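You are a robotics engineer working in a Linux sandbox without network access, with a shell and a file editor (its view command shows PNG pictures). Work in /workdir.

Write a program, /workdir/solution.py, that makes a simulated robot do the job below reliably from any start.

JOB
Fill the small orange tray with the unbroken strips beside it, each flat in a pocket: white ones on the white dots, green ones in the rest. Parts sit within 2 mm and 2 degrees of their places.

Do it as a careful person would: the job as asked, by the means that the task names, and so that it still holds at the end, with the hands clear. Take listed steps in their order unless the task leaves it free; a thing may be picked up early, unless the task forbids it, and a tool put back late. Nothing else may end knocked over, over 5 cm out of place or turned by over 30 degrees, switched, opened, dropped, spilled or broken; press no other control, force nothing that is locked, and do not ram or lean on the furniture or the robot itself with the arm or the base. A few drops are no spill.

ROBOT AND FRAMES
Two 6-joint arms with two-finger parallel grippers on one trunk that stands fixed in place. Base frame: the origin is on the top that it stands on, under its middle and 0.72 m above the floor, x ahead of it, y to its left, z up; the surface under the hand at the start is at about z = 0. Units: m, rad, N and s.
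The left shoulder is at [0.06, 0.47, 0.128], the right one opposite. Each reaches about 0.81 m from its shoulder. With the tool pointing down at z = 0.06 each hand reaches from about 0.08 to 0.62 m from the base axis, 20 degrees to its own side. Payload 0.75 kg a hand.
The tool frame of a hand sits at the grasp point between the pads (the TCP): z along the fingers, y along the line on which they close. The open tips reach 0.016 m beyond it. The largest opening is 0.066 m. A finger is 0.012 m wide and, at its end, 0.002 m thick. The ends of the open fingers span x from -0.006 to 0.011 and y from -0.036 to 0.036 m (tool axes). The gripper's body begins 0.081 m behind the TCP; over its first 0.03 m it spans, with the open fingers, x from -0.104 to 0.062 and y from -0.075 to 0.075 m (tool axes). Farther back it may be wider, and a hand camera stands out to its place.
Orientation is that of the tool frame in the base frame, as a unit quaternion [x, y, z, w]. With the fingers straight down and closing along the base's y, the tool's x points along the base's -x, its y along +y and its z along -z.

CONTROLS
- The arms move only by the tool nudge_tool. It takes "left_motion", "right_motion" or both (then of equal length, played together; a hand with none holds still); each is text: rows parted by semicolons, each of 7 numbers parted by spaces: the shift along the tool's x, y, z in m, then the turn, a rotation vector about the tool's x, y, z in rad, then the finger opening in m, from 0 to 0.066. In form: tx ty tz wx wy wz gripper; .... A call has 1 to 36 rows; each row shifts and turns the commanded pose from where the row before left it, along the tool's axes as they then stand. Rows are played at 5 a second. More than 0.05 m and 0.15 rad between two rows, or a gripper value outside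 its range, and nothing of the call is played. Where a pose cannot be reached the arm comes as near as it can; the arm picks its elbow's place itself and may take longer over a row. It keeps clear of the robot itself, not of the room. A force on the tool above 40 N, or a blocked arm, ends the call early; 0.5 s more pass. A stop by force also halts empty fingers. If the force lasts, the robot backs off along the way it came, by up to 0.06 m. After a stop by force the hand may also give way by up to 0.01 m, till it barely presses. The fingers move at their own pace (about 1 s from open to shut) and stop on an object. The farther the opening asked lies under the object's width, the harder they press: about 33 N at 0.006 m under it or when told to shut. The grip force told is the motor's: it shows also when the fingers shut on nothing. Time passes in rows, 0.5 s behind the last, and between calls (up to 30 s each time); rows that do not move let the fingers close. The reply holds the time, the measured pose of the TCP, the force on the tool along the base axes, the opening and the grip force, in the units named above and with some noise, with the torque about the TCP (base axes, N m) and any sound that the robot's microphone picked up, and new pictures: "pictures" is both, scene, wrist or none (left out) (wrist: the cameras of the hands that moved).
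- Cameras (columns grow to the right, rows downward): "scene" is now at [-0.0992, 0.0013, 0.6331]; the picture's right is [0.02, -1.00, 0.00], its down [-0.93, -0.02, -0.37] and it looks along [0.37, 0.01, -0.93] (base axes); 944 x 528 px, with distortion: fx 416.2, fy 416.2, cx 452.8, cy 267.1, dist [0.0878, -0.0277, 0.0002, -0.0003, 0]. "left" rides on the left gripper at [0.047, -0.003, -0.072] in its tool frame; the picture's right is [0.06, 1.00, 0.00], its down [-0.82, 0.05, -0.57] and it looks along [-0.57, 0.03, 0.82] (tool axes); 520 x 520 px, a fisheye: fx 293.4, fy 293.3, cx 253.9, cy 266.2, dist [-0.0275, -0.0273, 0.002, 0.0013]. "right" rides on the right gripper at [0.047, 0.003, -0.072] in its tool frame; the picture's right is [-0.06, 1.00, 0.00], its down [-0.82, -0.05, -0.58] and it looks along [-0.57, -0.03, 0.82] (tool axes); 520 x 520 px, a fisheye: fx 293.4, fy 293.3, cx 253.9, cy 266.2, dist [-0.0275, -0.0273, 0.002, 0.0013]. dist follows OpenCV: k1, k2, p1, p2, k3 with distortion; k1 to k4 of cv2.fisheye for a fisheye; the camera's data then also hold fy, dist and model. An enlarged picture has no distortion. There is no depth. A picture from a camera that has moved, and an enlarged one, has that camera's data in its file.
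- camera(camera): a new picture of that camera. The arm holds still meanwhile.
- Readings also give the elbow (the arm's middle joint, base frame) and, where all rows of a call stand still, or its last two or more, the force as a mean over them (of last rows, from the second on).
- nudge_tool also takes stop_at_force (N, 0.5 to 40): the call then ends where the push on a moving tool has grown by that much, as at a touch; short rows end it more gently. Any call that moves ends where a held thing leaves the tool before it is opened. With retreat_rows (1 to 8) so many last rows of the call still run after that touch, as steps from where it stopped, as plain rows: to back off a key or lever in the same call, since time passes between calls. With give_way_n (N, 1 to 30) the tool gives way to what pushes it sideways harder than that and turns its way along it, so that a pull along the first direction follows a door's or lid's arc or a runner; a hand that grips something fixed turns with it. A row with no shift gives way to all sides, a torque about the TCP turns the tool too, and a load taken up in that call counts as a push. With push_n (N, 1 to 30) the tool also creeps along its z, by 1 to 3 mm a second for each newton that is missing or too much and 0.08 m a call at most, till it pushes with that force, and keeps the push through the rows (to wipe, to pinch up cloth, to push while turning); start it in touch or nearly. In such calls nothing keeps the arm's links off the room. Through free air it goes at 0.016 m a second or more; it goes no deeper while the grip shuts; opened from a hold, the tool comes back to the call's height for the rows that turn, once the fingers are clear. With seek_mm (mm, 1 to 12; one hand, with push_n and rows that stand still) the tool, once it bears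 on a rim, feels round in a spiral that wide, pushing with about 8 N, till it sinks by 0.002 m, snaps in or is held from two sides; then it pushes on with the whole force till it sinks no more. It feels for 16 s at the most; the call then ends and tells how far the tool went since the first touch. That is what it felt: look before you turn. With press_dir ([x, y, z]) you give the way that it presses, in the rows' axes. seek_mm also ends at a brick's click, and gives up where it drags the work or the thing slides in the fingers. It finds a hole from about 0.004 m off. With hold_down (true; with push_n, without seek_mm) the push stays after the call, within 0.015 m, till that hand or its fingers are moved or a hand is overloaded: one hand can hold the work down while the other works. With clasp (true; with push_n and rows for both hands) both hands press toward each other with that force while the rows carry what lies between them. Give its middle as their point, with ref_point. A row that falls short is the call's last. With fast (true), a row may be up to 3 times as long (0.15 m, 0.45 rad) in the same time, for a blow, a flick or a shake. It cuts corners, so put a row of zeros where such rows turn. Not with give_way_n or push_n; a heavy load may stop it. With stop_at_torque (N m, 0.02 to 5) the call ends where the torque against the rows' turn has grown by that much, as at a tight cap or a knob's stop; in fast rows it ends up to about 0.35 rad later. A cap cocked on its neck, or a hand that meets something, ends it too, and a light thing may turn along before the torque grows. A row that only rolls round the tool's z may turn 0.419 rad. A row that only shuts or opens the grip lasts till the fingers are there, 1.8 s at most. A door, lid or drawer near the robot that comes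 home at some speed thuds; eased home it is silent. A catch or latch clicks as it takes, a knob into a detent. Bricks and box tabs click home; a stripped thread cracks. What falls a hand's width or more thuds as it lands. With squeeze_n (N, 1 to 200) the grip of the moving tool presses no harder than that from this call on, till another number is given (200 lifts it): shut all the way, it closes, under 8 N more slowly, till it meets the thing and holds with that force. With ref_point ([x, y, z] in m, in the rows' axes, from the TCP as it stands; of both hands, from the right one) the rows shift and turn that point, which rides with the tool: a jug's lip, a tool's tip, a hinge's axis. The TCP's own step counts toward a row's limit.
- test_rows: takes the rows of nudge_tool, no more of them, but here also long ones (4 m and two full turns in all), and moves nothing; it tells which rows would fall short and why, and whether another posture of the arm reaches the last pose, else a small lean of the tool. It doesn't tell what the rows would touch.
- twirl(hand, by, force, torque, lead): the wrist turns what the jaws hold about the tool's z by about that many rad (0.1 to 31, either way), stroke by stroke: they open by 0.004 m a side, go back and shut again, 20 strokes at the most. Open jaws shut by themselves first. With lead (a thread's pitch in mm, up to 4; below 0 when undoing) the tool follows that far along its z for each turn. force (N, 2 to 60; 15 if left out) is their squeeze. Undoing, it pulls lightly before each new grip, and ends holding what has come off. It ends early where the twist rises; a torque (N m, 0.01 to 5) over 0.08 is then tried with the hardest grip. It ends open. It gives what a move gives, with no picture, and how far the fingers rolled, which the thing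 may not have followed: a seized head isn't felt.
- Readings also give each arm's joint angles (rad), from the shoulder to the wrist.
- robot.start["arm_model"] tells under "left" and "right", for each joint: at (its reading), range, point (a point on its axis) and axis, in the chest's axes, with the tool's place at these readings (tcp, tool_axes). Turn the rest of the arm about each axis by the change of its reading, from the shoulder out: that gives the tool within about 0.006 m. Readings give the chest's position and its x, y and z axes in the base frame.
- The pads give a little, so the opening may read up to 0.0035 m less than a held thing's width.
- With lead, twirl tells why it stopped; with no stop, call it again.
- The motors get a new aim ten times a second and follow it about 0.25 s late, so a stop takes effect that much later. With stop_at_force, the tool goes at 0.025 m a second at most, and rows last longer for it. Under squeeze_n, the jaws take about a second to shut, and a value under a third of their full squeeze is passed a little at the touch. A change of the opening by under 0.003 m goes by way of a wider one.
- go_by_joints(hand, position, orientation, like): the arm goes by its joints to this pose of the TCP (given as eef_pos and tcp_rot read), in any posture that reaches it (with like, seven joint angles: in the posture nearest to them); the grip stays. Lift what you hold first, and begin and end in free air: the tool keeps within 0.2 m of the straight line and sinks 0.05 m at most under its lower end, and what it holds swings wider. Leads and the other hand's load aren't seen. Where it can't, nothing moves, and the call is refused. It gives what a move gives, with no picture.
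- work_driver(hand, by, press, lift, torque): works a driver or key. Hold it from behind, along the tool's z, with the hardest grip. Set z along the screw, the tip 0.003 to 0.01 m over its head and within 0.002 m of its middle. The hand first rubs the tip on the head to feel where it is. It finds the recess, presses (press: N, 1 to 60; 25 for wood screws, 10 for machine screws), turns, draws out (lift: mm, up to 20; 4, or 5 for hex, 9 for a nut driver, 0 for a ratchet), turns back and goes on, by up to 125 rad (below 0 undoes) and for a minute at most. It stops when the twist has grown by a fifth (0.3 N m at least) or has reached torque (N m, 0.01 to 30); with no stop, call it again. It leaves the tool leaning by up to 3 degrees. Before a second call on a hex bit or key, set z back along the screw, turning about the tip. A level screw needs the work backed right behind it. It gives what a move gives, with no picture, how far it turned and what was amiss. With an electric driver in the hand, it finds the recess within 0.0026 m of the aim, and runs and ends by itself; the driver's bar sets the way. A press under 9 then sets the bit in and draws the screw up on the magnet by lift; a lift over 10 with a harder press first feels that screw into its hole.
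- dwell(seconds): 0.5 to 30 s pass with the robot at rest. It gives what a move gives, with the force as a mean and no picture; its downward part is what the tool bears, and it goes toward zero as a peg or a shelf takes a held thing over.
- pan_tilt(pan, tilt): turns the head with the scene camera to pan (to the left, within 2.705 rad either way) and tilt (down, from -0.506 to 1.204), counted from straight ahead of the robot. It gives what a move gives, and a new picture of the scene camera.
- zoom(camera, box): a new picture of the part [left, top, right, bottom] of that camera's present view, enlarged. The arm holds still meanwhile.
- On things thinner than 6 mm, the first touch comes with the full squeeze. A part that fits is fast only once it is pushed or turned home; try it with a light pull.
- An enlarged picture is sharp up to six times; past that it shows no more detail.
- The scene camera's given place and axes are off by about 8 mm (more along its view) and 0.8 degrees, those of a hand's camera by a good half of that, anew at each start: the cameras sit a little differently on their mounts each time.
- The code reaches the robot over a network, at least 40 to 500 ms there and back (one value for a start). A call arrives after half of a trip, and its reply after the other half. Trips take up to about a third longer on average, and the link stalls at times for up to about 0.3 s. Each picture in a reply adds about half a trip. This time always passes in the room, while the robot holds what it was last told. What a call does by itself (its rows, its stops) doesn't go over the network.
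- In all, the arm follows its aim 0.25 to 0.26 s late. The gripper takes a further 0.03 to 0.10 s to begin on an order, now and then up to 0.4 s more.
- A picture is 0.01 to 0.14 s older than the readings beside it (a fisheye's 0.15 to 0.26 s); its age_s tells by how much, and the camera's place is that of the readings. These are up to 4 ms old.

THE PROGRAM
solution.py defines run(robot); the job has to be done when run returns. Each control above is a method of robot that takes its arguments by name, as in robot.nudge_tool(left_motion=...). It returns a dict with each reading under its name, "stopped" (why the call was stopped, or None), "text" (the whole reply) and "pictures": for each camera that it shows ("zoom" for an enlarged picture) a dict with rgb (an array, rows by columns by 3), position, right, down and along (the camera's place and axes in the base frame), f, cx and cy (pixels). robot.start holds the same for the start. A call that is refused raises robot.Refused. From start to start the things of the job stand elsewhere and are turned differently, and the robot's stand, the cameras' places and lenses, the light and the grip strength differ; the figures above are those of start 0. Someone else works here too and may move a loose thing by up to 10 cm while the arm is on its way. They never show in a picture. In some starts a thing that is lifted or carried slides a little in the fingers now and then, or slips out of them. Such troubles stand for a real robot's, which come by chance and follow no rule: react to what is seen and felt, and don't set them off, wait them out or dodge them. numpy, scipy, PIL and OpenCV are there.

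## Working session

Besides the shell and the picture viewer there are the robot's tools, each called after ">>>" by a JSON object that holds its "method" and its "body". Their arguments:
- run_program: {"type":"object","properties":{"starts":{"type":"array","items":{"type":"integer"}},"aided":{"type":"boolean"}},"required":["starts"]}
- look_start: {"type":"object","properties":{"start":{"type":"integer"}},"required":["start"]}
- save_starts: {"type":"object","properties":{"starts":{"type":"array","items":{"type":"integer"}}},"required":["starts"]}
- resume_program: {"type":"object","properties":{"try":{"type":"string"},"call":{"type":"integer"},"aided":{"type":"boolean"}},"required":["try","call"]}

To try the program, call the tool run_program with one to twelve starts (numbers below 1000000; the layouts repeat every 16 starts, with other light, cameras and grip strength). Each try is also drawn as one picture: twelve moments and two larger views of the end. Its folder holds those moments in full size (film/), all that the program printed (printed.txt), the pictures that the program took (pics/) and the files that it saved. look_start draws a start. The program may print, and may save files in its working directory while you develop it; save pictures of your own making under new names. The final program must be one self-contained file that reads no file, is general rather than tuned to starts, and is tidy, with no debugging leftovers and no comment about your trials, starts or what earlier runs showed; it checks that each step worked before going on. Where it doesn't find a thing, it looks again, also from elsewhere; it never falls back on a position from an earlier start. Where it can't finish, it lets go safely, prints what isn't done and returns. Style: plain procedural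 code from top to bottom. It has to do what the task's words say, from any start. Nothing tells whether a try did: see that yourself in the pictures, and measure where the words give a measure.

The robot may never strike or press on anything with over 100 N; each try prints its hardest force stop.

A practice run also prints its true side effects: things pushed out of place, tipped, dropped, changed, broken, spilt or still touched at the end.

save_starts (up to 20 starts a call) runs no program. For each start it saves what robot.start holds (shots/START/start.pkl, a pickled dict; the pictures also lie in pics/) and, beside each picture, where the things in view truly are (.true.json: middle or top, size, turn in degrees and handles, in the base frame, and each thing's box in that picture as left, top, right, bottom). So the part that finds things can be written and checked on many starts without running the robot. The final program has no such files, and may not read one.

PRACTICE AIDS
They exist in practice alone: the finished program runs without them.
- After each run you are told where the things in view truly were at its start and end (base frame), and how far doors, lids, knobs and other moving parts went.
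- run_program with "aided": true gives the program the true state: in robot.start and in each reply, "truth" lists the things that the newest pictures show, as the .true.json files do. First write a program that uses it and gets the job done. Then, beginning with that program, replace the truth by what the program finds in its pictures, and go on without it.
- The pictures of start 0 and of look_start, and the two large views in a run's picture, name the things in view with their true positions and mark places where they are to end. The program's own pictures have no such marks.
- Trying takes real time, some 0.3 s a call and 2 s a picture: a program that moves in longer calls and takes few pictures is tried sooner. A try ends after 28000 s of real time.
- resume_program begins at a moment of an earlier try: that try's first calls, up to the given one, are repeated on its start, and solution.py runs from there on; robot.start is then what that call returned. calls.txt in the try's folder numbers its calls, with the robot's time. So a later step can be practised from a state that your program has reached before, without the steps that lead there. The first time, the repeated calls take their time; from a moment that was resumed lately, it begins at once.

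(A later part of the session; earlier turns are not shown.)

>>> {"method": "run_program", "body": {"starts": [0], "aided": true}}

```text
start 0: the program ran to its end; ended at 61 s after 67 calls; force stops 0; side effects: none; picture: runs/003_start0/film.png
truly, at the start (base frame, m): marble strip middle [0.242, 0.216, 0.004], turned -101.0 degrees; marble strip middle [0.172, 0.204, 0.004], turned -95.0 degrees; marble strip middle [0.254, -0.153, 0.004], turned -19.0 degrees; marble strip middle [0.372, -0.123, 0.004], turned 28.0 degrees; marble strip middle [0.136, -0.276, 0.004], turned 37.0 degrees; marble strip middle [0.242, -0.273, 0.004], turned 25.0 degrees; marble strip middle [0.038, -0.145, 0.004], turned 5.0 degrees; marble strip middle [0.016, 0.099, 0.004], turned -94.0 degrees; marble strip middle [0.058, 0.271, 0.004], turned -90.0 degrees; marble strip middle [0.127, 0.183, 0.004], turned -103.0 degrees; marble strip middle [0.231, 0.317, 0.004], turned -68.0 degrees; marble strip middle [0.159, -0.207, 0.004], turned 16.0 degrees; marble strip middle [0.034, -0.274, 0.004], turned -34.0 degrees; marble strip middle [0.038, -0.203, 0.004], turned -11.0 degrees; marble strip middle [0.296, 0.182, 0.004], turned -77.0 degrees; laid stone strip middle [0.435, 0.232, 0.008], turned 48.0 degrees
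truly, at the end (base frame, m): marble strip middle [0.242, 0.216, 0.004], turned -101.0 degrees; marble strip middle [0.172, 0.204, 0.004], turned -95.0 degrees; marble strip middle [0.254, -0.153, 0.004], turned -19.0 degrees; marble strip middle [0.372, -0.123, 0.004], turned 28.0 degrees; marble strip middle [0.136, -0.276, 0.004], turned 37.0 degrees; marble strip middle [0.242, -0.273, 0.004], turned 25.0 degrees; marble strip middle [0.038, -0.145, 0.004], turned 5.0 degrees; marble strip middle [0.016, 0.099, 0.004], turned -94.0 degrees; marble strip middle [0.058, 0.271, 0.004], turned -90.0 degrees; marble strip middle [0.127, 0.183, 0.004], turned -103.0 degrees; marble strip middle [0.231, 0.317, 0.004], turned -68.0 degrees; marble strip middle [0.159, -0.207, 0.004], turned 16.0 degrees; marble strip middle [0.034, -0.274, 0.004], turned -34.0 degrees; marble strip middle [0.038, -0.203, 0.004], turned -11.0 degrees; marble strip middle [0.296, 0.182, 0.004], turned -77.0 degrees; small pattern tray middle [0.165, 0.005, 0.004], turned -89.0 degrees
55] [-1.9, 3.9, -1.0] 0.0141 None
step 1 -1 45.4 [0.1681, 0.0331, 0.0491] [0.383, 0.924, 0.002, 0.004] [1.332, 0.428, 0.0, 1.583, -0.009, 1.133, 0.55] [-0.3, 3.9, -0.4] 0.0141 None
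step 2 1 46.4 [0.168, 0.0332, 0.0492] [0.383, 0.924, 0.003, 0.003] [1.332, 0.428, 0.0, 1.581, -0.009, 1.134, 0.55] [-0.5, 2.4, -0.1] 0.0141 None
step 2 1 47.4 [0.1679, 0.0331, 0.0493] [0.383, 0.924, 0.002, 0.003] [1.332, 0.428, 0.0, 1.581, -0.009, 1.134, 0.55] [-0.9, 3.5, -0.5] 0.0141 None
step 2 1 48.3 [0.1677, 0.0342, 0.0495] [0.383, 0.924, 0.005, 0.001] [1.332, 0.428, 0.0, 1.581, -0.009, 1.141, 0.55] [-1.4, 3.2, -0.8] 0.0141 None
step 2 1 49.3 [0.1678, 0.0334, 0.0514] [0.383, 0.924, 0.005, 0.002] [1.333, 0.428, 0.0, 1.574, -0.009, 1.147, 0.55] [0.7, 2.3, -1.2] 0.0141 None
step 2 1 50.3 [0.1677, 0.0335, 0.0515] [0.383, 0.924, 0.005, 0.001] [1.333, 0.428, 0.0, 1.574, -0.009, 1.147, 0.55] [-0.5, 3.3, -1.4] 0.0141 None
step 2 1 51.3 [0.1673, 0.034, 0.0513] [0.383, 0.924, 0.006, 0.001] [1.333, 0.428, 0.0, 1.574, -0.009, 1.15, 0.55] [1.1, 1.9, -1.4] 0.0141 None
step 2 1 52.2 [0.1671, 0.0345, 0.0516] [0.383, 0.924, 0.008, -0.001] [1.333, 0.428, 0.0, 1.573, -0.009, 1.155, 0.55] [0.1, 2.5, -1.4] 0.0141 None
step 2 1 53.2 [0.167, 0.0343, 0.0518] [0.383, 0.924, 0.007, 0.0] [1.333, 0.428, 0.0, 1.573, -0.009, 1.155, 0.55] [0.4, 1.4, -1.0] 0.0141 None
step 2 -1 54.1 [0.1671, 0.034, 0.0523] [0.383, 0.924, 0.007, 0.0] [1.333, 0.426, 0.0, 1.573, -0.009, 1.155, 0.55] [0.6, -0.5, -0.3] 0.0141 None
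step 2 -1 55.1 [0.1671, 0.0337, 0.0525] [0.383, 0.924, 0.007, 0.0] [1.333, 0.426, 0.0, 1.573, -0.009, 1.154, 0.55] [-0.3, 0.7, -0.8] 0.0141 None
step 2 -1 56.0 [0.1674, 0.033, 0.0527] [0.383, 0.924, 0.005, 0.002] [1.333, 0.426, 0.0, 1.571, -0.009, 1.15, 0.55] [-0.1, 1.2, -0.7] 0.0141 None
step 2 -1 57.0 [0.1674, 0.0325, 0.0528] [0.383, 0.924, 0.004, 0.002] [1.333, 0.426, 0.0, 1.571, -0.009, 1.148, 0.55] [-0.3, -0.3, 0.1] 0.0141 None
step 2 -1 58.0 [0.1676, 0.032, 0.0527] [0.384, 0.924, 0.003, 0.003] [1.333, 0.426, 0.0, 1.571, -0.009, 1.147, 0.55] [1.0, 1.6, 0.4] 0.0141 None
step 2 -1 58.9 [0.1677, 0.0311, 0.0526] [0.383, 0.924, 0.002, 0.005] [1.333, 0.426, 0.0, 1.571, -0.009, 1.143, 0.55] [0.8, 0.1, 0.9] 0.0141 None
step 2 -1 59.9 [0.1678, 0.0309, 0.0525] [0.384, 0.924, 0.001, 0.004] [1.333, 0.426, 0.0, 1.571, -0.009, 1.141, 0.55] [-0.2, 1.0, 0.0] 0.0141 None
step 2 -1 60.8 [0.1678, 0.0306, 0.0525] [0.384, 0.924, 0.001, 0.005] [1.333, 0.426, 0.0, 1.571, -0.009, 1.14, 0.55] [1.3, 0.4, 0.6] 0.0141 None
```

```bash
cd /workdir; ls -R runs/003_start0 | head -60; grep -v -E '^(right_|chest|head|left_elbow|left_torque|left_finger_force)' runs/003_start0/printed.txt | cut -c1-420 | head -150
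```

```text
runs/003_start0:
calls.txt
film
film.png
log.pkl
pics
printed.txt
solution.py

runs/003_start0/film:
00_0s.png
01_5s.png
02_8s.png
03_13s.png
04_19s.png
05_24s.png
06_36s.png
07_42s.png
08_47s.png
09_53s.png
10_59s.png
11_61s.png

runs/003_start0/pics:
000_left.json
000_left.png
000_right.json
000_right.png
000_scene.json
000_scene.png
001_zoom.json
001_zoom.png
013_left.json
013_left.png
013_scene.json
013_scene.png
015_left.json
015_left.png
018_left.json
018_left.png
019_zoom.json
019_zoom.png
020_zoom.json
020_zoom.png
021_zoom.json
021_zoom.png
== zoom
3.50 times; it has an f, cx and cy of its own
== zero
time_s: 1.3
left_eef_pos: [0.3351, 0.1116, 0.2049]
left_tcp_rot: [0.003, 1.0, 0.01, -0.006]
left_wrist_force: [-0.5, 1.0, -0.5]
left_mean force: [-0.63, 0.65, -0.66]
left_finger_gap: 0.066
left_joint angles: [0.916, 0.34, 0.0, 1.183, 0.0, 1.641, 0.911]
left joints allow a turn about the tool's z of: [3.84, -2.094]
zero 2.3 [0.3351, 0.1116, 0.2049] [0.003, 1.0, 0.01, -0.006] [0.916, 0.34, 0.0, 1.183, 0.0, 1.641, 0.911] [-0.9, 0.0, -1.0] 0.066 None
zero 3.3 [0.3351, 0.1116, 0.205] [0.003, 1.0, 0.01, -0.006] [0.916, 0.34, 0.0, 1.183, 0.0, 1.641, 0.911] [-0.6, 0.5, -0.3] 0.066 None
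zero 4.2 [0.335, 0.1115, 0.205] [0.003, 1.0, 0.01, -0.006] [0.916, 0.34, 0.0, 1.183, 0.0, 1.641, 0.911] [0.1, -0.1, -0.5] 0.066 None
== test [0.105, 0.341, 0.02] -1.57
left hand would fall short: row 1 (row 1: the arm would meet the robot's body; short by 0.01 m and 0.035 rad; no clear posture reaches the last pose from here; it does with the tool turned by [0.192, 0.192, 0.0] rad about the base axes)
== test [0.016, 0.09, 0.02] -1.57
left hand would fall short: row 1 (row 1: the arm would meet the robot's body; short by 0.013 m and 0.052 rad; no clear posture reaches the last pose from here; it does with the tool turned by [0.0, 0.262, 0.0] rad about the base axes)
== test [0.016, 0.09, 0.02] 1.3
every row is in reach
== test [0.11, 0.0, 0.02] -2.356
every row is in reach
== test [0.11, -0.05, 0.02] -2.356
every row is in reach
== test [0.11, 0.0, 0.02] 0.785
every row is in reach
== move
time_s: 8.1
left_eef_pos: [0.1674, 0.0281, 0.1049]
left_tcp_rot: [0.379, 0.926, 0.0, 0.006]
left_wrist_force: [-0.1, 0.1, 0.8]
left_finger_gap: 0.0299
left_joint angles: [1.337, 0.372, 0.0, 1.473, -0.01, 1.288, 0.564]
left joints allow a turn about the tool's z of: [3.491, -2.443]
dwell 10.1 [0.1675, 0.028, 0.1042] [0.379, 0.926, 0.0, 0.006] [1.337, 0.374, 0.0, 1.475, -0.012, 1.286, 0.562] [0.7, -0.3, 1.1] 0.0299 None
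move 11.3 [0.1668, 0.0287, 0.0581] [0.382, 0.924, -0.002, 0.007] [1.337, 0.421, 0.0, 1.562, -0.01, 1.147, 0.557] [-0.3, -0.6, 0.9] 0.0141 None
dwell 13.2 [0.1671, 0.0289, 0.0565] [0.382, 0.924, -0.002, 0.007] [1.337, 0.422, 0.0, 1.564, -0.01, 1.143, 0.557] [-1.0, -0.1, 1.1] 0.0141 None
== cam
taken
== zoom
1.59 times; it has an f, cx and cy of its own
== zoom
0.41 times; it has an f, cx and cy of its own
== zoom
3.50 times; it has an f, cx and cy of its own
step 0 1 15.6 [0.1672, 0.0287, 0.0561] [0.383, 0.924, -0.002, 0.008] [1.337, 0.422, 0.0, 1.566, -0.01, 1.141, 0.555] [-0.6, -0.3, 0.9] 0.0141 None
step 0 1 16.6 [0.1669, 0.0292, 0.0542] [0.384, 0.923, -0.001, 0.006] [1.337, 0.426, 0.0, 1.566, -0.01, 1.141, 0.553] [-0.5, 1.1, 0.7] 0.0141 None
step 0 1 17.6 [0.167, 0.0292, 0.0537] [0.384, 0.923, -0.001, 0.006] [1.337, 0.428, 0.0, 1.566, -0.01, 1.141, 0.552] [-0.6, 1.6, 1.3] 0.0141 None
step 0 1 18.5 [0.1676, 0.0292, 0.0535] [0.384, 0.923, -0.001, 0.006] [1.335, 0.428, 0.0, 1.566, -0.01, 1.141, 0.55] [-2.0, 1.4, 0.5] 0.0141 None
step 0 1 19.5 [0.1689, 0.0297, 0.0536] [0.384, 0.923, 0.001, 0.006] [1.332, 0.428, 0.0, 1.566, -0.01, 1.143, 0.546] [-1.0, 2.1, 0.3] 0.0141 None
step 0 1 20.4 [0.1692, 0.0298, 0.0532] [0.384, 0.923, 0.001, 0.005] [1.332, 0.429, 0.0, 1.566, -0.01, 1.143, 0.546] [-1.4, 2.3, 0.6] 0.0141 None
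step 0 1 21.4 [0.1705, 0.03, 0.053] [0.384, 0.923, 0.001, 0.005] [1.328, 0.429, 0.0, 1.566, -0.01, 1.143, 0.543] [-1.6, 3.6, 1.8] 0.0141 None
step 0 1 22.3 [0.1719, 0.0307, 0.0525] [0.384, 0.923, 0.001, 0.005] [1.325, 0.431, 0.0, 1.564, -0.009, 1.143, 0.541] [-1.0, 2.3, 0.0] 0.0141 None
step 0 -1 23.3 [0.172, 0.0307, 0.0525] [0.383, 0.924, 0.001, 0.005] [1.325, 0.431, 0.0, 1.564, -0.009, 1.143, 0.541] [0.1, 2.5, 0.6] 0.0141 None
step 0 -1 24.3 [0.1722, 0.0303, 0.0524] [0.383, 0.924, 0.0, 0.006] [1.325, 0.431, 0.0, 1.564, -0.009, 1.141, 0.541] [-0.4, 1.2, 0.9] 0.0141 None
step 0 -1 25.2 [0.1722, 0.0303, 0.0523] [0.383, 0.924, 0.0, 0.006] [1.325, 0.431, 0.0, 1.564, -0.009, 1.141, 0.541] [0.9, 1.3, 1.5] 0.0141 None
step 0 -1 26.2 [0.1722, 0.0302, 0.0523] [0.383, 0.924, 0.0, 0.005] [1.325, 0.431, 0.0, 1.564, -0.009, 1.14, 0.541] [0.6, -0.3, 1.0] 0.0141 None
step 0 -1 27.1 [0.1723, 0.0297, 0.0522] [0.383, 0.924, -0.001, 0.006] [1.325, 0.431, 0.0, 1.566, -0.009, 1.138, 0.543] [1.0, -1.8, 0.7] 0.0141 None
step 0 -1 28.1 [0.1719, 0.0297, 0.052] [0.383, 0.924, -0.001, 0.006] [1.326, 0.431, 0.0, 1.566, -0.009, 1.136, 0.545] [0.8, -1.1, 1.7] 0.0141 None
step 0 -1 29.0 [0.1715, 0.0293, 0.052] [0.383, 0.924, -0.001, 0.006] [1.326, 0.431, 0.0, 1.566, -0.009, 1.136, 0.545] [0.0, -1.4, 0.7] 0.0141 None
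step 0 -1 30.0 [0.1705, 0.0298, 0.0513] [0.383, 0.924, 0.0, 0.006] [1.328, 0.431, 0.0, 1.567, -0.009, 1.136, 0.546] [1.1, -2.6, 0.6] 0.0141 None
step 1 1 30.9 [0.1698, 0.0304, 0.0507] [0.383, 0.924, 0.001, 0.005] [1.33, 0.431, 0.0, 1.569, -0.009, 1.136, 0.548] [1.5, -2.3, 0.9] 0.0141 None
step 1 1 31.9 [0.169, 0.0315, 0.0494] [0.383, 0.924, 0.002, 0.005] [1.332, 0.431, 0.0, 1.576, -0.009, 1.134, 0.548] [0.9, -3.5, 0.1] 0.0141 None
step 1 1 32.9 [0.1685, 0.0326, 0.0477] [0.383, 0.924, 0.002, 0.004] [1.332, 0.431, 0.0, 1.581, -0.009, 1.129, 0.548] [1.8, -2.5, 0.5] 0.0141 None
step 1 1 33.8 [0.1684, 0.0327, 0.0477] [0.383, 0.924, 0.003, 0.003] [1.332, 0.431, 0.0, 1.581, -0.009, 1.129, 0.55] [1.0, -3.2, 0.6] 0.0141 None
step 1 1 34.8 [0.1682, 0.0343, 0.0462] [0.383, 0.924, 0.005, 0.002] [1.332, 0.431, 0.0, 1.588, -0.009, 1.129, 0.55] [1.7, -4.7, -1.6] 0.0141 None
step 1 1 35.8 [0.1678, 0.0354, 0.0448] [0.383, 0.924, 0.005, 0.002] [1.332, 0.431, 0.0, 1.593, -0.009, 1.124, 0.55] [1.2, -3.9, -0.5] 0.0141 None
step 1 1 36.7 [0.1674, 0.0362, 0.044] [0.383, 0.924, 0.006, 0.002] [1.332, 0.429, 0.0, 1.597, -0.009, 1.124, 0.55] [1.2, -4.6, -0.2] 0.0141 None
step 1 1 37.8 [0.1672, 0.0372, 0.0437] [0.383, 0.924, 0.006, 0.001] [1.332, 0.428, 0.0, 1.6, -0.009, 1.122, 0.55] [1.8, -5.6, -0.8] 0.0141 None
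step 1 -1 38.7 [0.1671, 0.0374, 0.0438] [0.383, 0.924, 0.006, 0.001] [1.332, 0.428, 0.0, 1.6, -0.009, 1.124, 0.55] [0.6, -2.5, -1.0] 0.0141 None
step 1 -1 39.7 [0.167, 0.0377, 0.0439] [0.383, 0.924, 0.008, 0.0] [1.332, 0.428, 0.0, 1.6, -0.009, 1.126, 0.55] [-0.3, -1.1, -2.2] 0.0141 None
step 1 -1 40.6 [0.167, 0.0376, 0.0441] [0.383, 0.924, 0.007, 0.0] [1.332, 0.428, 0.0, 1.6, -0.009, 1.126, 0.55] [0.0, -0.9, -2.1] 0.0141 None
step 1 -1 41.6 [0.1671, 0.0374, 0.0443] [0.383, 0.924, 0.006, 0.001] [1.332, 0.428, 0.0, 1.6, -0.009, 1.126, 0.55] [0.1, 0.8, -1.3] 0.0141 None
step 1 -1 42.6 [0.1673, 0.0365, 0.0456] [0.383, 0.924, 0.006, 0.001] [1.332, 0.428, 0.0, 1.597, -0.009, 1.127, 0.55] [-0.7, 2.8, -1.1] 0.0141 None
step 1 -1 43.5 [0.1676, 0.0356, 0.047] [0.383, 0.924, 0.005, 0.002] [1.332, 0.428, 0.0, 1.592, -0.009, 1.129, 0.55] [-0.7, 2.5, -0.2] 0.0141 None
step 1 -1 44.5 [0.168, 0.0337, 0.0482] [0.383, 0.924, 0.003, 0.003] [1.332, 0.428, 0.0, 1.587, -0.009, 1.131, 0.55] [-1.9, 3.9, -1.0] 0.0141 None
step 1 -1 45.4 [0.1681, 0.0331, 0.0491] [0.383, 0.924, 0.002, 0.004] [1.332, 0.428, 0.0, 1.583, -0.009, 1.133, 0.55] [-0.3, 3.9, -0.4] 0.0141 None
step 2 1 46.4 [0.168, 0.0332, 0.0492] [0.383, 0.924, 0.003, 0.003] [1.332, 0.428, 0.0, 1.581, -0.009, 1.134, 0.55] [-0.5, 2.4, -0.1] 0.0141 None
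step 2 1 47.4 [0.1679, 0.0331, 0.0493] [0.383, 0.924, 0.002, 0.003] [1.332, 0.428, 0.0, 1.581, -0.009, 1.134, 0.55] [-0.9, 3.5, -0.5] 0.0141 None
step 2 1 48.3 [0.1677, 0.0342, 0.0495] [0.383, 0.924, 0.005, 0.001] [1.332, 0.428, 0.0, 1.581, -0.009, 1.141, 0.55] [-1.4, 3.2, -0.8] 0.0141 None
step 2 1 49.3 [0.1678, 0.0334, 0.0514] [0.383, 0.924, 0.005, 0.002] [1.333, 0.428, 0.0, 1.574, -0.009, 1.147, 0.55] [0.7, 2.3, -1.2] 0.0141 None
step 2 1 50.3 [0.1677, 0.0335, 0.0515] [0.383, 0.924, 0.005, 0.001] [1.333, 0.428, 0.0, 1.574, -0.009, 1.147, 0.55] [-0.5, 3.3, -1.4] 0.0141 None
step 2 1 51.3 [0.1673, 0.034, 0.0513] [0.383, 0.924, 0.006, 0.001] [1.333, 0.428, 0.0, 1.574, -0.009, 1.15, 0.55] [1.1, 1.9, -1.4] 0.0141 None
step 2 1 52.2 [0.1671, 0.0345, 0.0516] [0.383, 0.924, 0.008, -0.001] [1.333, 0.428, 0.0, 1.573, -0.009, 1.155, 0.55] [0.1, 2.5, -1.4] 0.0141 None
step 2 1 53.2 [0.167, 0.0343, 0.0518] [0.383, 0.924, 0.007, 0.0] [1.333, 0.428, 0.0, 1.573, -0.009, 1.155, 0.55] [0.4, 1.4, -1.0] 0.0141 None
step 2 -1 54.1 [0.1671, 0.034, 0.0523] [0.383, 0.924, 0.007, 0.0] [1.333, 0.426, 0.0, 1.573, -0.009, 1.155, 0.55] [0.6, -0.5, -0.3] 0.0141 None
step 2 -1 55.1 [0.1671, 0.0337, 0.0525] [0.383, 0.924, 0.007, 0.0] [1.333, 0.426, 0.0, 1.573, -0.009, 1.154, 0.55] [-0.3, 0.7, -0.8] 0.0141 None
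step 2 -1 56.0 [0.1674, 0.033, 0.0527] [0.383, 0.924, 0.005, 0.002] [1.333, 0.426, 0.0, 1.571, -0.009, 1.15, 0.55] [-0.1, 1.2, -0.7] 0.0141 None
step 2 -1 57.0 [0.1674, 0.0325, 0.0528] [0.383, 0.924, 0.004, 0.002] [1.333, 0.426, 0.0, 1.571, -0.009, 1.148, 0.55] [-0.3, -0.3, 0.1] 0.0141 None
step 2 -1 58.0 [0.1676, 0.032, 0.0527] [0.384, 0.924, 0.003, 0.003] [1.333, 0.426, 0.0, 1.571, -0.009, 1.147, 0.55] [1.0, 1.6, 0.4] 0.0141 None
step 2 -1 58.9 [0.1677, 0.0311, 0.0526] [0.383, 0.924, 0.002, 0.005] [1.333, 0.426, 0.0, 1.571, -0.009, 1.143, 0.55] [0.8, 0.1, 0.9] 0.0141 None
step 2 -1 59.9 [0.1678, 0.0309, 0.0525] [0.384, 0.924, 0.001, 0.004] [1.333, 0.426, 0.0, 1.571, -0.009, 1.141, 0.55] [-0.2, 1.0, 0.0] 0.0141 None
step 2 -1 60.8 [0.1678, 0.0306, 0.0525] [0.384, 0.924, 0.001, 0.005] [1.333, 0.426, 0.0, 1.571, -0.009, 1.14, 0.55] [1.3, 0.4, 0.6] 0.0141 None
```

```bash
cd /workdir; cd runs/003_start0/pics; for f in 001_zoom 018_left 019_zoom 020_zoom; do cat $f.json; echo; python3 -c "import cv2;print(cv2.imread('$f.png').shape)"; done; python3 -c "
import cv2,numpy as np
ims=[cv2.imread(f+'.png') for f in ['001_zoom','018_left','019_zoom','021_zoom']]
ims=[cv2.resize(i,(int(i.shape[1]*620/i.shape[0]),620),interpolation=cv2.INTER_CUBIC) for i in ims]
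a=np.hstack(ims[:2]);b=np.hstack(ims[2:])
cv2.imwrite('/workdir/dev/v.png',np.vstack([a,b]))
"; head -20 ../calls.txt | cut -c1-200; python3 -c "
import pickle
l=pickle.load(open('../log.pkl','rb'))
for i in (0,1,5,15,16): print(l[i][0],{k:(v if k not in('pictures','truth','text') else '..') for k,v in l[i][1].items()})
print(l[15][1]['truth'])
" | cut -c1-2500
```

```text
{"position": [-0.0992, 0.0012, 0.6331], "right": [0.0198, -0.9998, 0.0], "down": [-0.9273, -0.0184, -0.3738], "along": [0.3737, 0.0074, -0.9275], "f": 1455.3, "cx": 453.8, "cy": 251.4, "age_s": 0.041}
(523, 944, 3)
{"position": [0.1306, 0.0618, 0.1277], "right": [0.6625, 0.749, 0.002], "down": [0.6054, -0.537, 0.5875], "along": [0.4412, -0.3881, -0.8092], "f": 293.4, "cx": 253.9, "cy": 266.2, "fy": 293.3, "dist": [-0.0275, -0.0273, 0.002, 0.0013], "model": "fisheye", "age_s": 0.241}
(520, 520, 3)
{"position": [0.1306, 0.0618, 0.1276], "right": [0.6625, 0.749, 0.002], "down": [0.6054, -0.5371, 0.5874], "along": [0.4412, -0.3879, -0.8093], "f": 465.7, "cx": 244.9, "cy": 342.9, "age_s": 0.224}
(520, 520, 3)
{"position": [0.1306, 0.0618, 0.1276], "right": [0.6625, 0.749, 0.0021], "down": [0.6054, -0.5372, 0.5873], "along": [0.4411, -0.3878, -0.8094], "f": 121.3, "cx": 259.8, "cy": 259.8, "age_s": 0.228}
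(520, 520, 3)
1 0.2 s zoom
2 1.3 s nudge_tool
3 2.3 s nudge_tool
4 3.3 s nudge_tool
5 4.2 s nudge_tool
6 4.5 s test_rows
7 4.7 s test_rows
8 5.0 s test_rows
9 5.2 s test_rows
10 5.5 s test_rows
11 5.7 s test_rows
12 8.1 s nudge_tool
13 10.1 s dwell
14 11.3 s nudge_tool
15 13.2 s dwell
16 13.4 s camera
17 13.8 s zoom
18 14.2 s zoom
19 14.6 s zoom
20 15.6 s nudge_tool
zoom {'stopped': None, 'text': '..', '3.50 times; it has an f, cx and cy of its own': '', 'truth': '..', 'pictures': '..'}
zero {'stopped': None, 'text': '..', 'time_s': 1.3, 'left_eef_pos': [0.3351, 0.1116, 0.2049], 'left_tcp_rot': [0.003, 1.0, 0.01, -0.006], 'left_wrist_force': [-0.5, 1.0, -0.5], 'left_mean force': [-0.63, 0.65, -0.66], 'left_torque': [-0.04, -0.01, 0.03], 'left_finger_gap': 0.066, 'left_finger_force': 0.1, 'left_joint angles': [0.916, 0.34, 0.0, 1.183, 0.0, 1.641, 0.911], 'left_elbow': [0.1552, 0.3461, 0.3912], 'right_eef_pos': [0.4066, -0.2498, 0.2056], 'right_tcp_rot': [-0.003, 1.0, -0.007, -0.011], 'right_wrist_force': [-0.7, -0.5, -1.3], 'right_mean force': [-1.24, -1.22, -0.91], 'right_torque': [0.06, 0.01, 0.03], 'right_finger_gap': 0.066, 'right_finger_force': 0.1, 'right_joint angles': [0.565, 0.192, 0.0, 1.398, 0.0, 1.576, 0.56], 'right_elbow': [0.1581, -0.408, 0.4111], "left joints allow a turn about the tool's z of": [3.84, -2.094], 'chest position': [-0.0001, 0.0, 0.128], 'chest axes': [[1.0, 0.0, 0.0], [0.0, 1.0, 0.0], [0.0, 0.0, 1.0]], 'head pan, tilt': [0.019, 1.189], 'truth': '..', 'pictures': '..'}
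test [0.105, 0.341, 0.02] -1.57 {'stopped': None, 'text': '..', 'left hand would fall short': "row 1 (row 1: the arm would meet the robot's body; short by 0.01 m and 0.035 rad; no clear posture reaches the last pose from here; it does with the tool turned by [0.192, 0.192, 0.0] rad about the base axes)", 'truth': '..', 'pictures': '..'}
cam {'stopped': None, 'text': '..', 'taken': '', 'truth': '..', 'pictures': '..'}
zoom {'stopped': None, 'text': '..', '1.59 times; it has an f, cx and cy of its own': '', 'truth': '..', 'pictures': '..'}
[{'name': 'marble strip', 'centre': [0.242, 0.216, 0.004], 'size': [0.072, 0.014, 0.008], 'yaw': -101.0, 'tilt': 0, 'foot_top_z': [0.0, 0.008]}, {'name': 'marble strip', 'centre': [0.172, 0.204, 0.004], 'size': [0.072, 0.014, 0.008], 'yaw': -95.0, 'tilt': 0, 'foot_top_z': [0.0, 0.008]}, {'name': 'marble strip', 'centre': [0.254, -0.153, 0.004], 'size': [0.072, 0.014, 0.008], 'yaw': -19.0, 'tilt': 0, 'foot_top_z': [0.0, 0.008]}, {'name': 'marble strip', 'centre': [0.372, -0.123, 0.004], 'size': [0.072, 0.014, 0.008], 'yaw': 28.0, 'tilt': 0, 'foot_top_z': [0.0, 0.008]}, {'name': 'marble strip', 'centre': [0.136, -0.276, 0.004], 'size': [0.072, 0.014, 0.008], 'yaw': 37.0, 'tilt': 0, 'foot_top_z': [0.0, 0.008]}, {'name': 'marble strip', 'centre': [0.242, -0.273, 0.004], 'size': [0.072, 0.014, 0.008], 'yaw': 25.0, 'tilt': 0, 'foot_top_z': [0.0, 0.008]}, {'name': 'marble strip', 'centre': [0.038, -0.145, 0.004], 'size': [0.072, 0.014, 0.008], 'yaw': 5.0, 'tilt': 0, 'foot_top_z': [0.0, 0.008]}, {'name': 'marble strip', 'centre': [0.016, 0.099, 0.004], 'size': [0.072, 0.014, 0.008], 'yaw': -94.0, 'tilt': 0, 'foot_top_z': [0.0, 0.008]}, {'name': 'marble strip', 'centre': [0.058, 0.271, 0.004], 'size': [0.072, 0.014, 0.008], 'yaw': -90.0, 'tilt':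 0, 'foot_top_z': [0.0, 0.008]}, {'name': 'marble strip', 'centre': [0.127, 0.183, 0.004], 'size': [0.072, 0.014, 0.008], 'yaw': -103.0, 'tilt': 0, 'foot_top_z': [0.0, 0.008]}, {'name': 'marble strip', 'centre': [0.231, 0.317, 0.004], 'size': [0.072, 0.014, 0.008], 'yaw': -68.0, 'tilt': 0, 'foot_top_z': [0.0, 0.008]}, {'name': 'marble strip', 'centre': [0.159, -0.207, 0.004], 'size': [0.072, 0.014, 0.008], 'yaw': 16.0, 'tilt': 0, 'foot_top_z': [0.0, 0.008]}, {'name': 'marble strip', 'centre': [0.034, -0.274, 0.004], 'size': [0.072, 0.014, 0.008], 'yaw': -34.0, 'tilt': 0, 'foot_top_z': [0.0, 0.008]}, {'name': 'marble strip', 'centre': [0.038, -0.203, 0.004], 'size': [0.072, 0.014, 0.008], 'yaw': -11.0, 'tilt': 0, 'foot_top_z': [0.0, 0.008]}, {'name': 'marble strip', 'centre': [0.296, 0.182, 0.004], 'size': [0.072, 0.014, 0.008], 'yaw': -77.0, 'tilt': 0, 'foot_top_z': [0.0, 0.008]}, {'name': 'small pattern tray', 'centre': [0.165, 0.005, 0.004], 'size': [0.208, 0.208, 0.008], 'yaw': -89.0, 'tilt': 0, 'foot_top_z': [0.0, 0.009]}]
```

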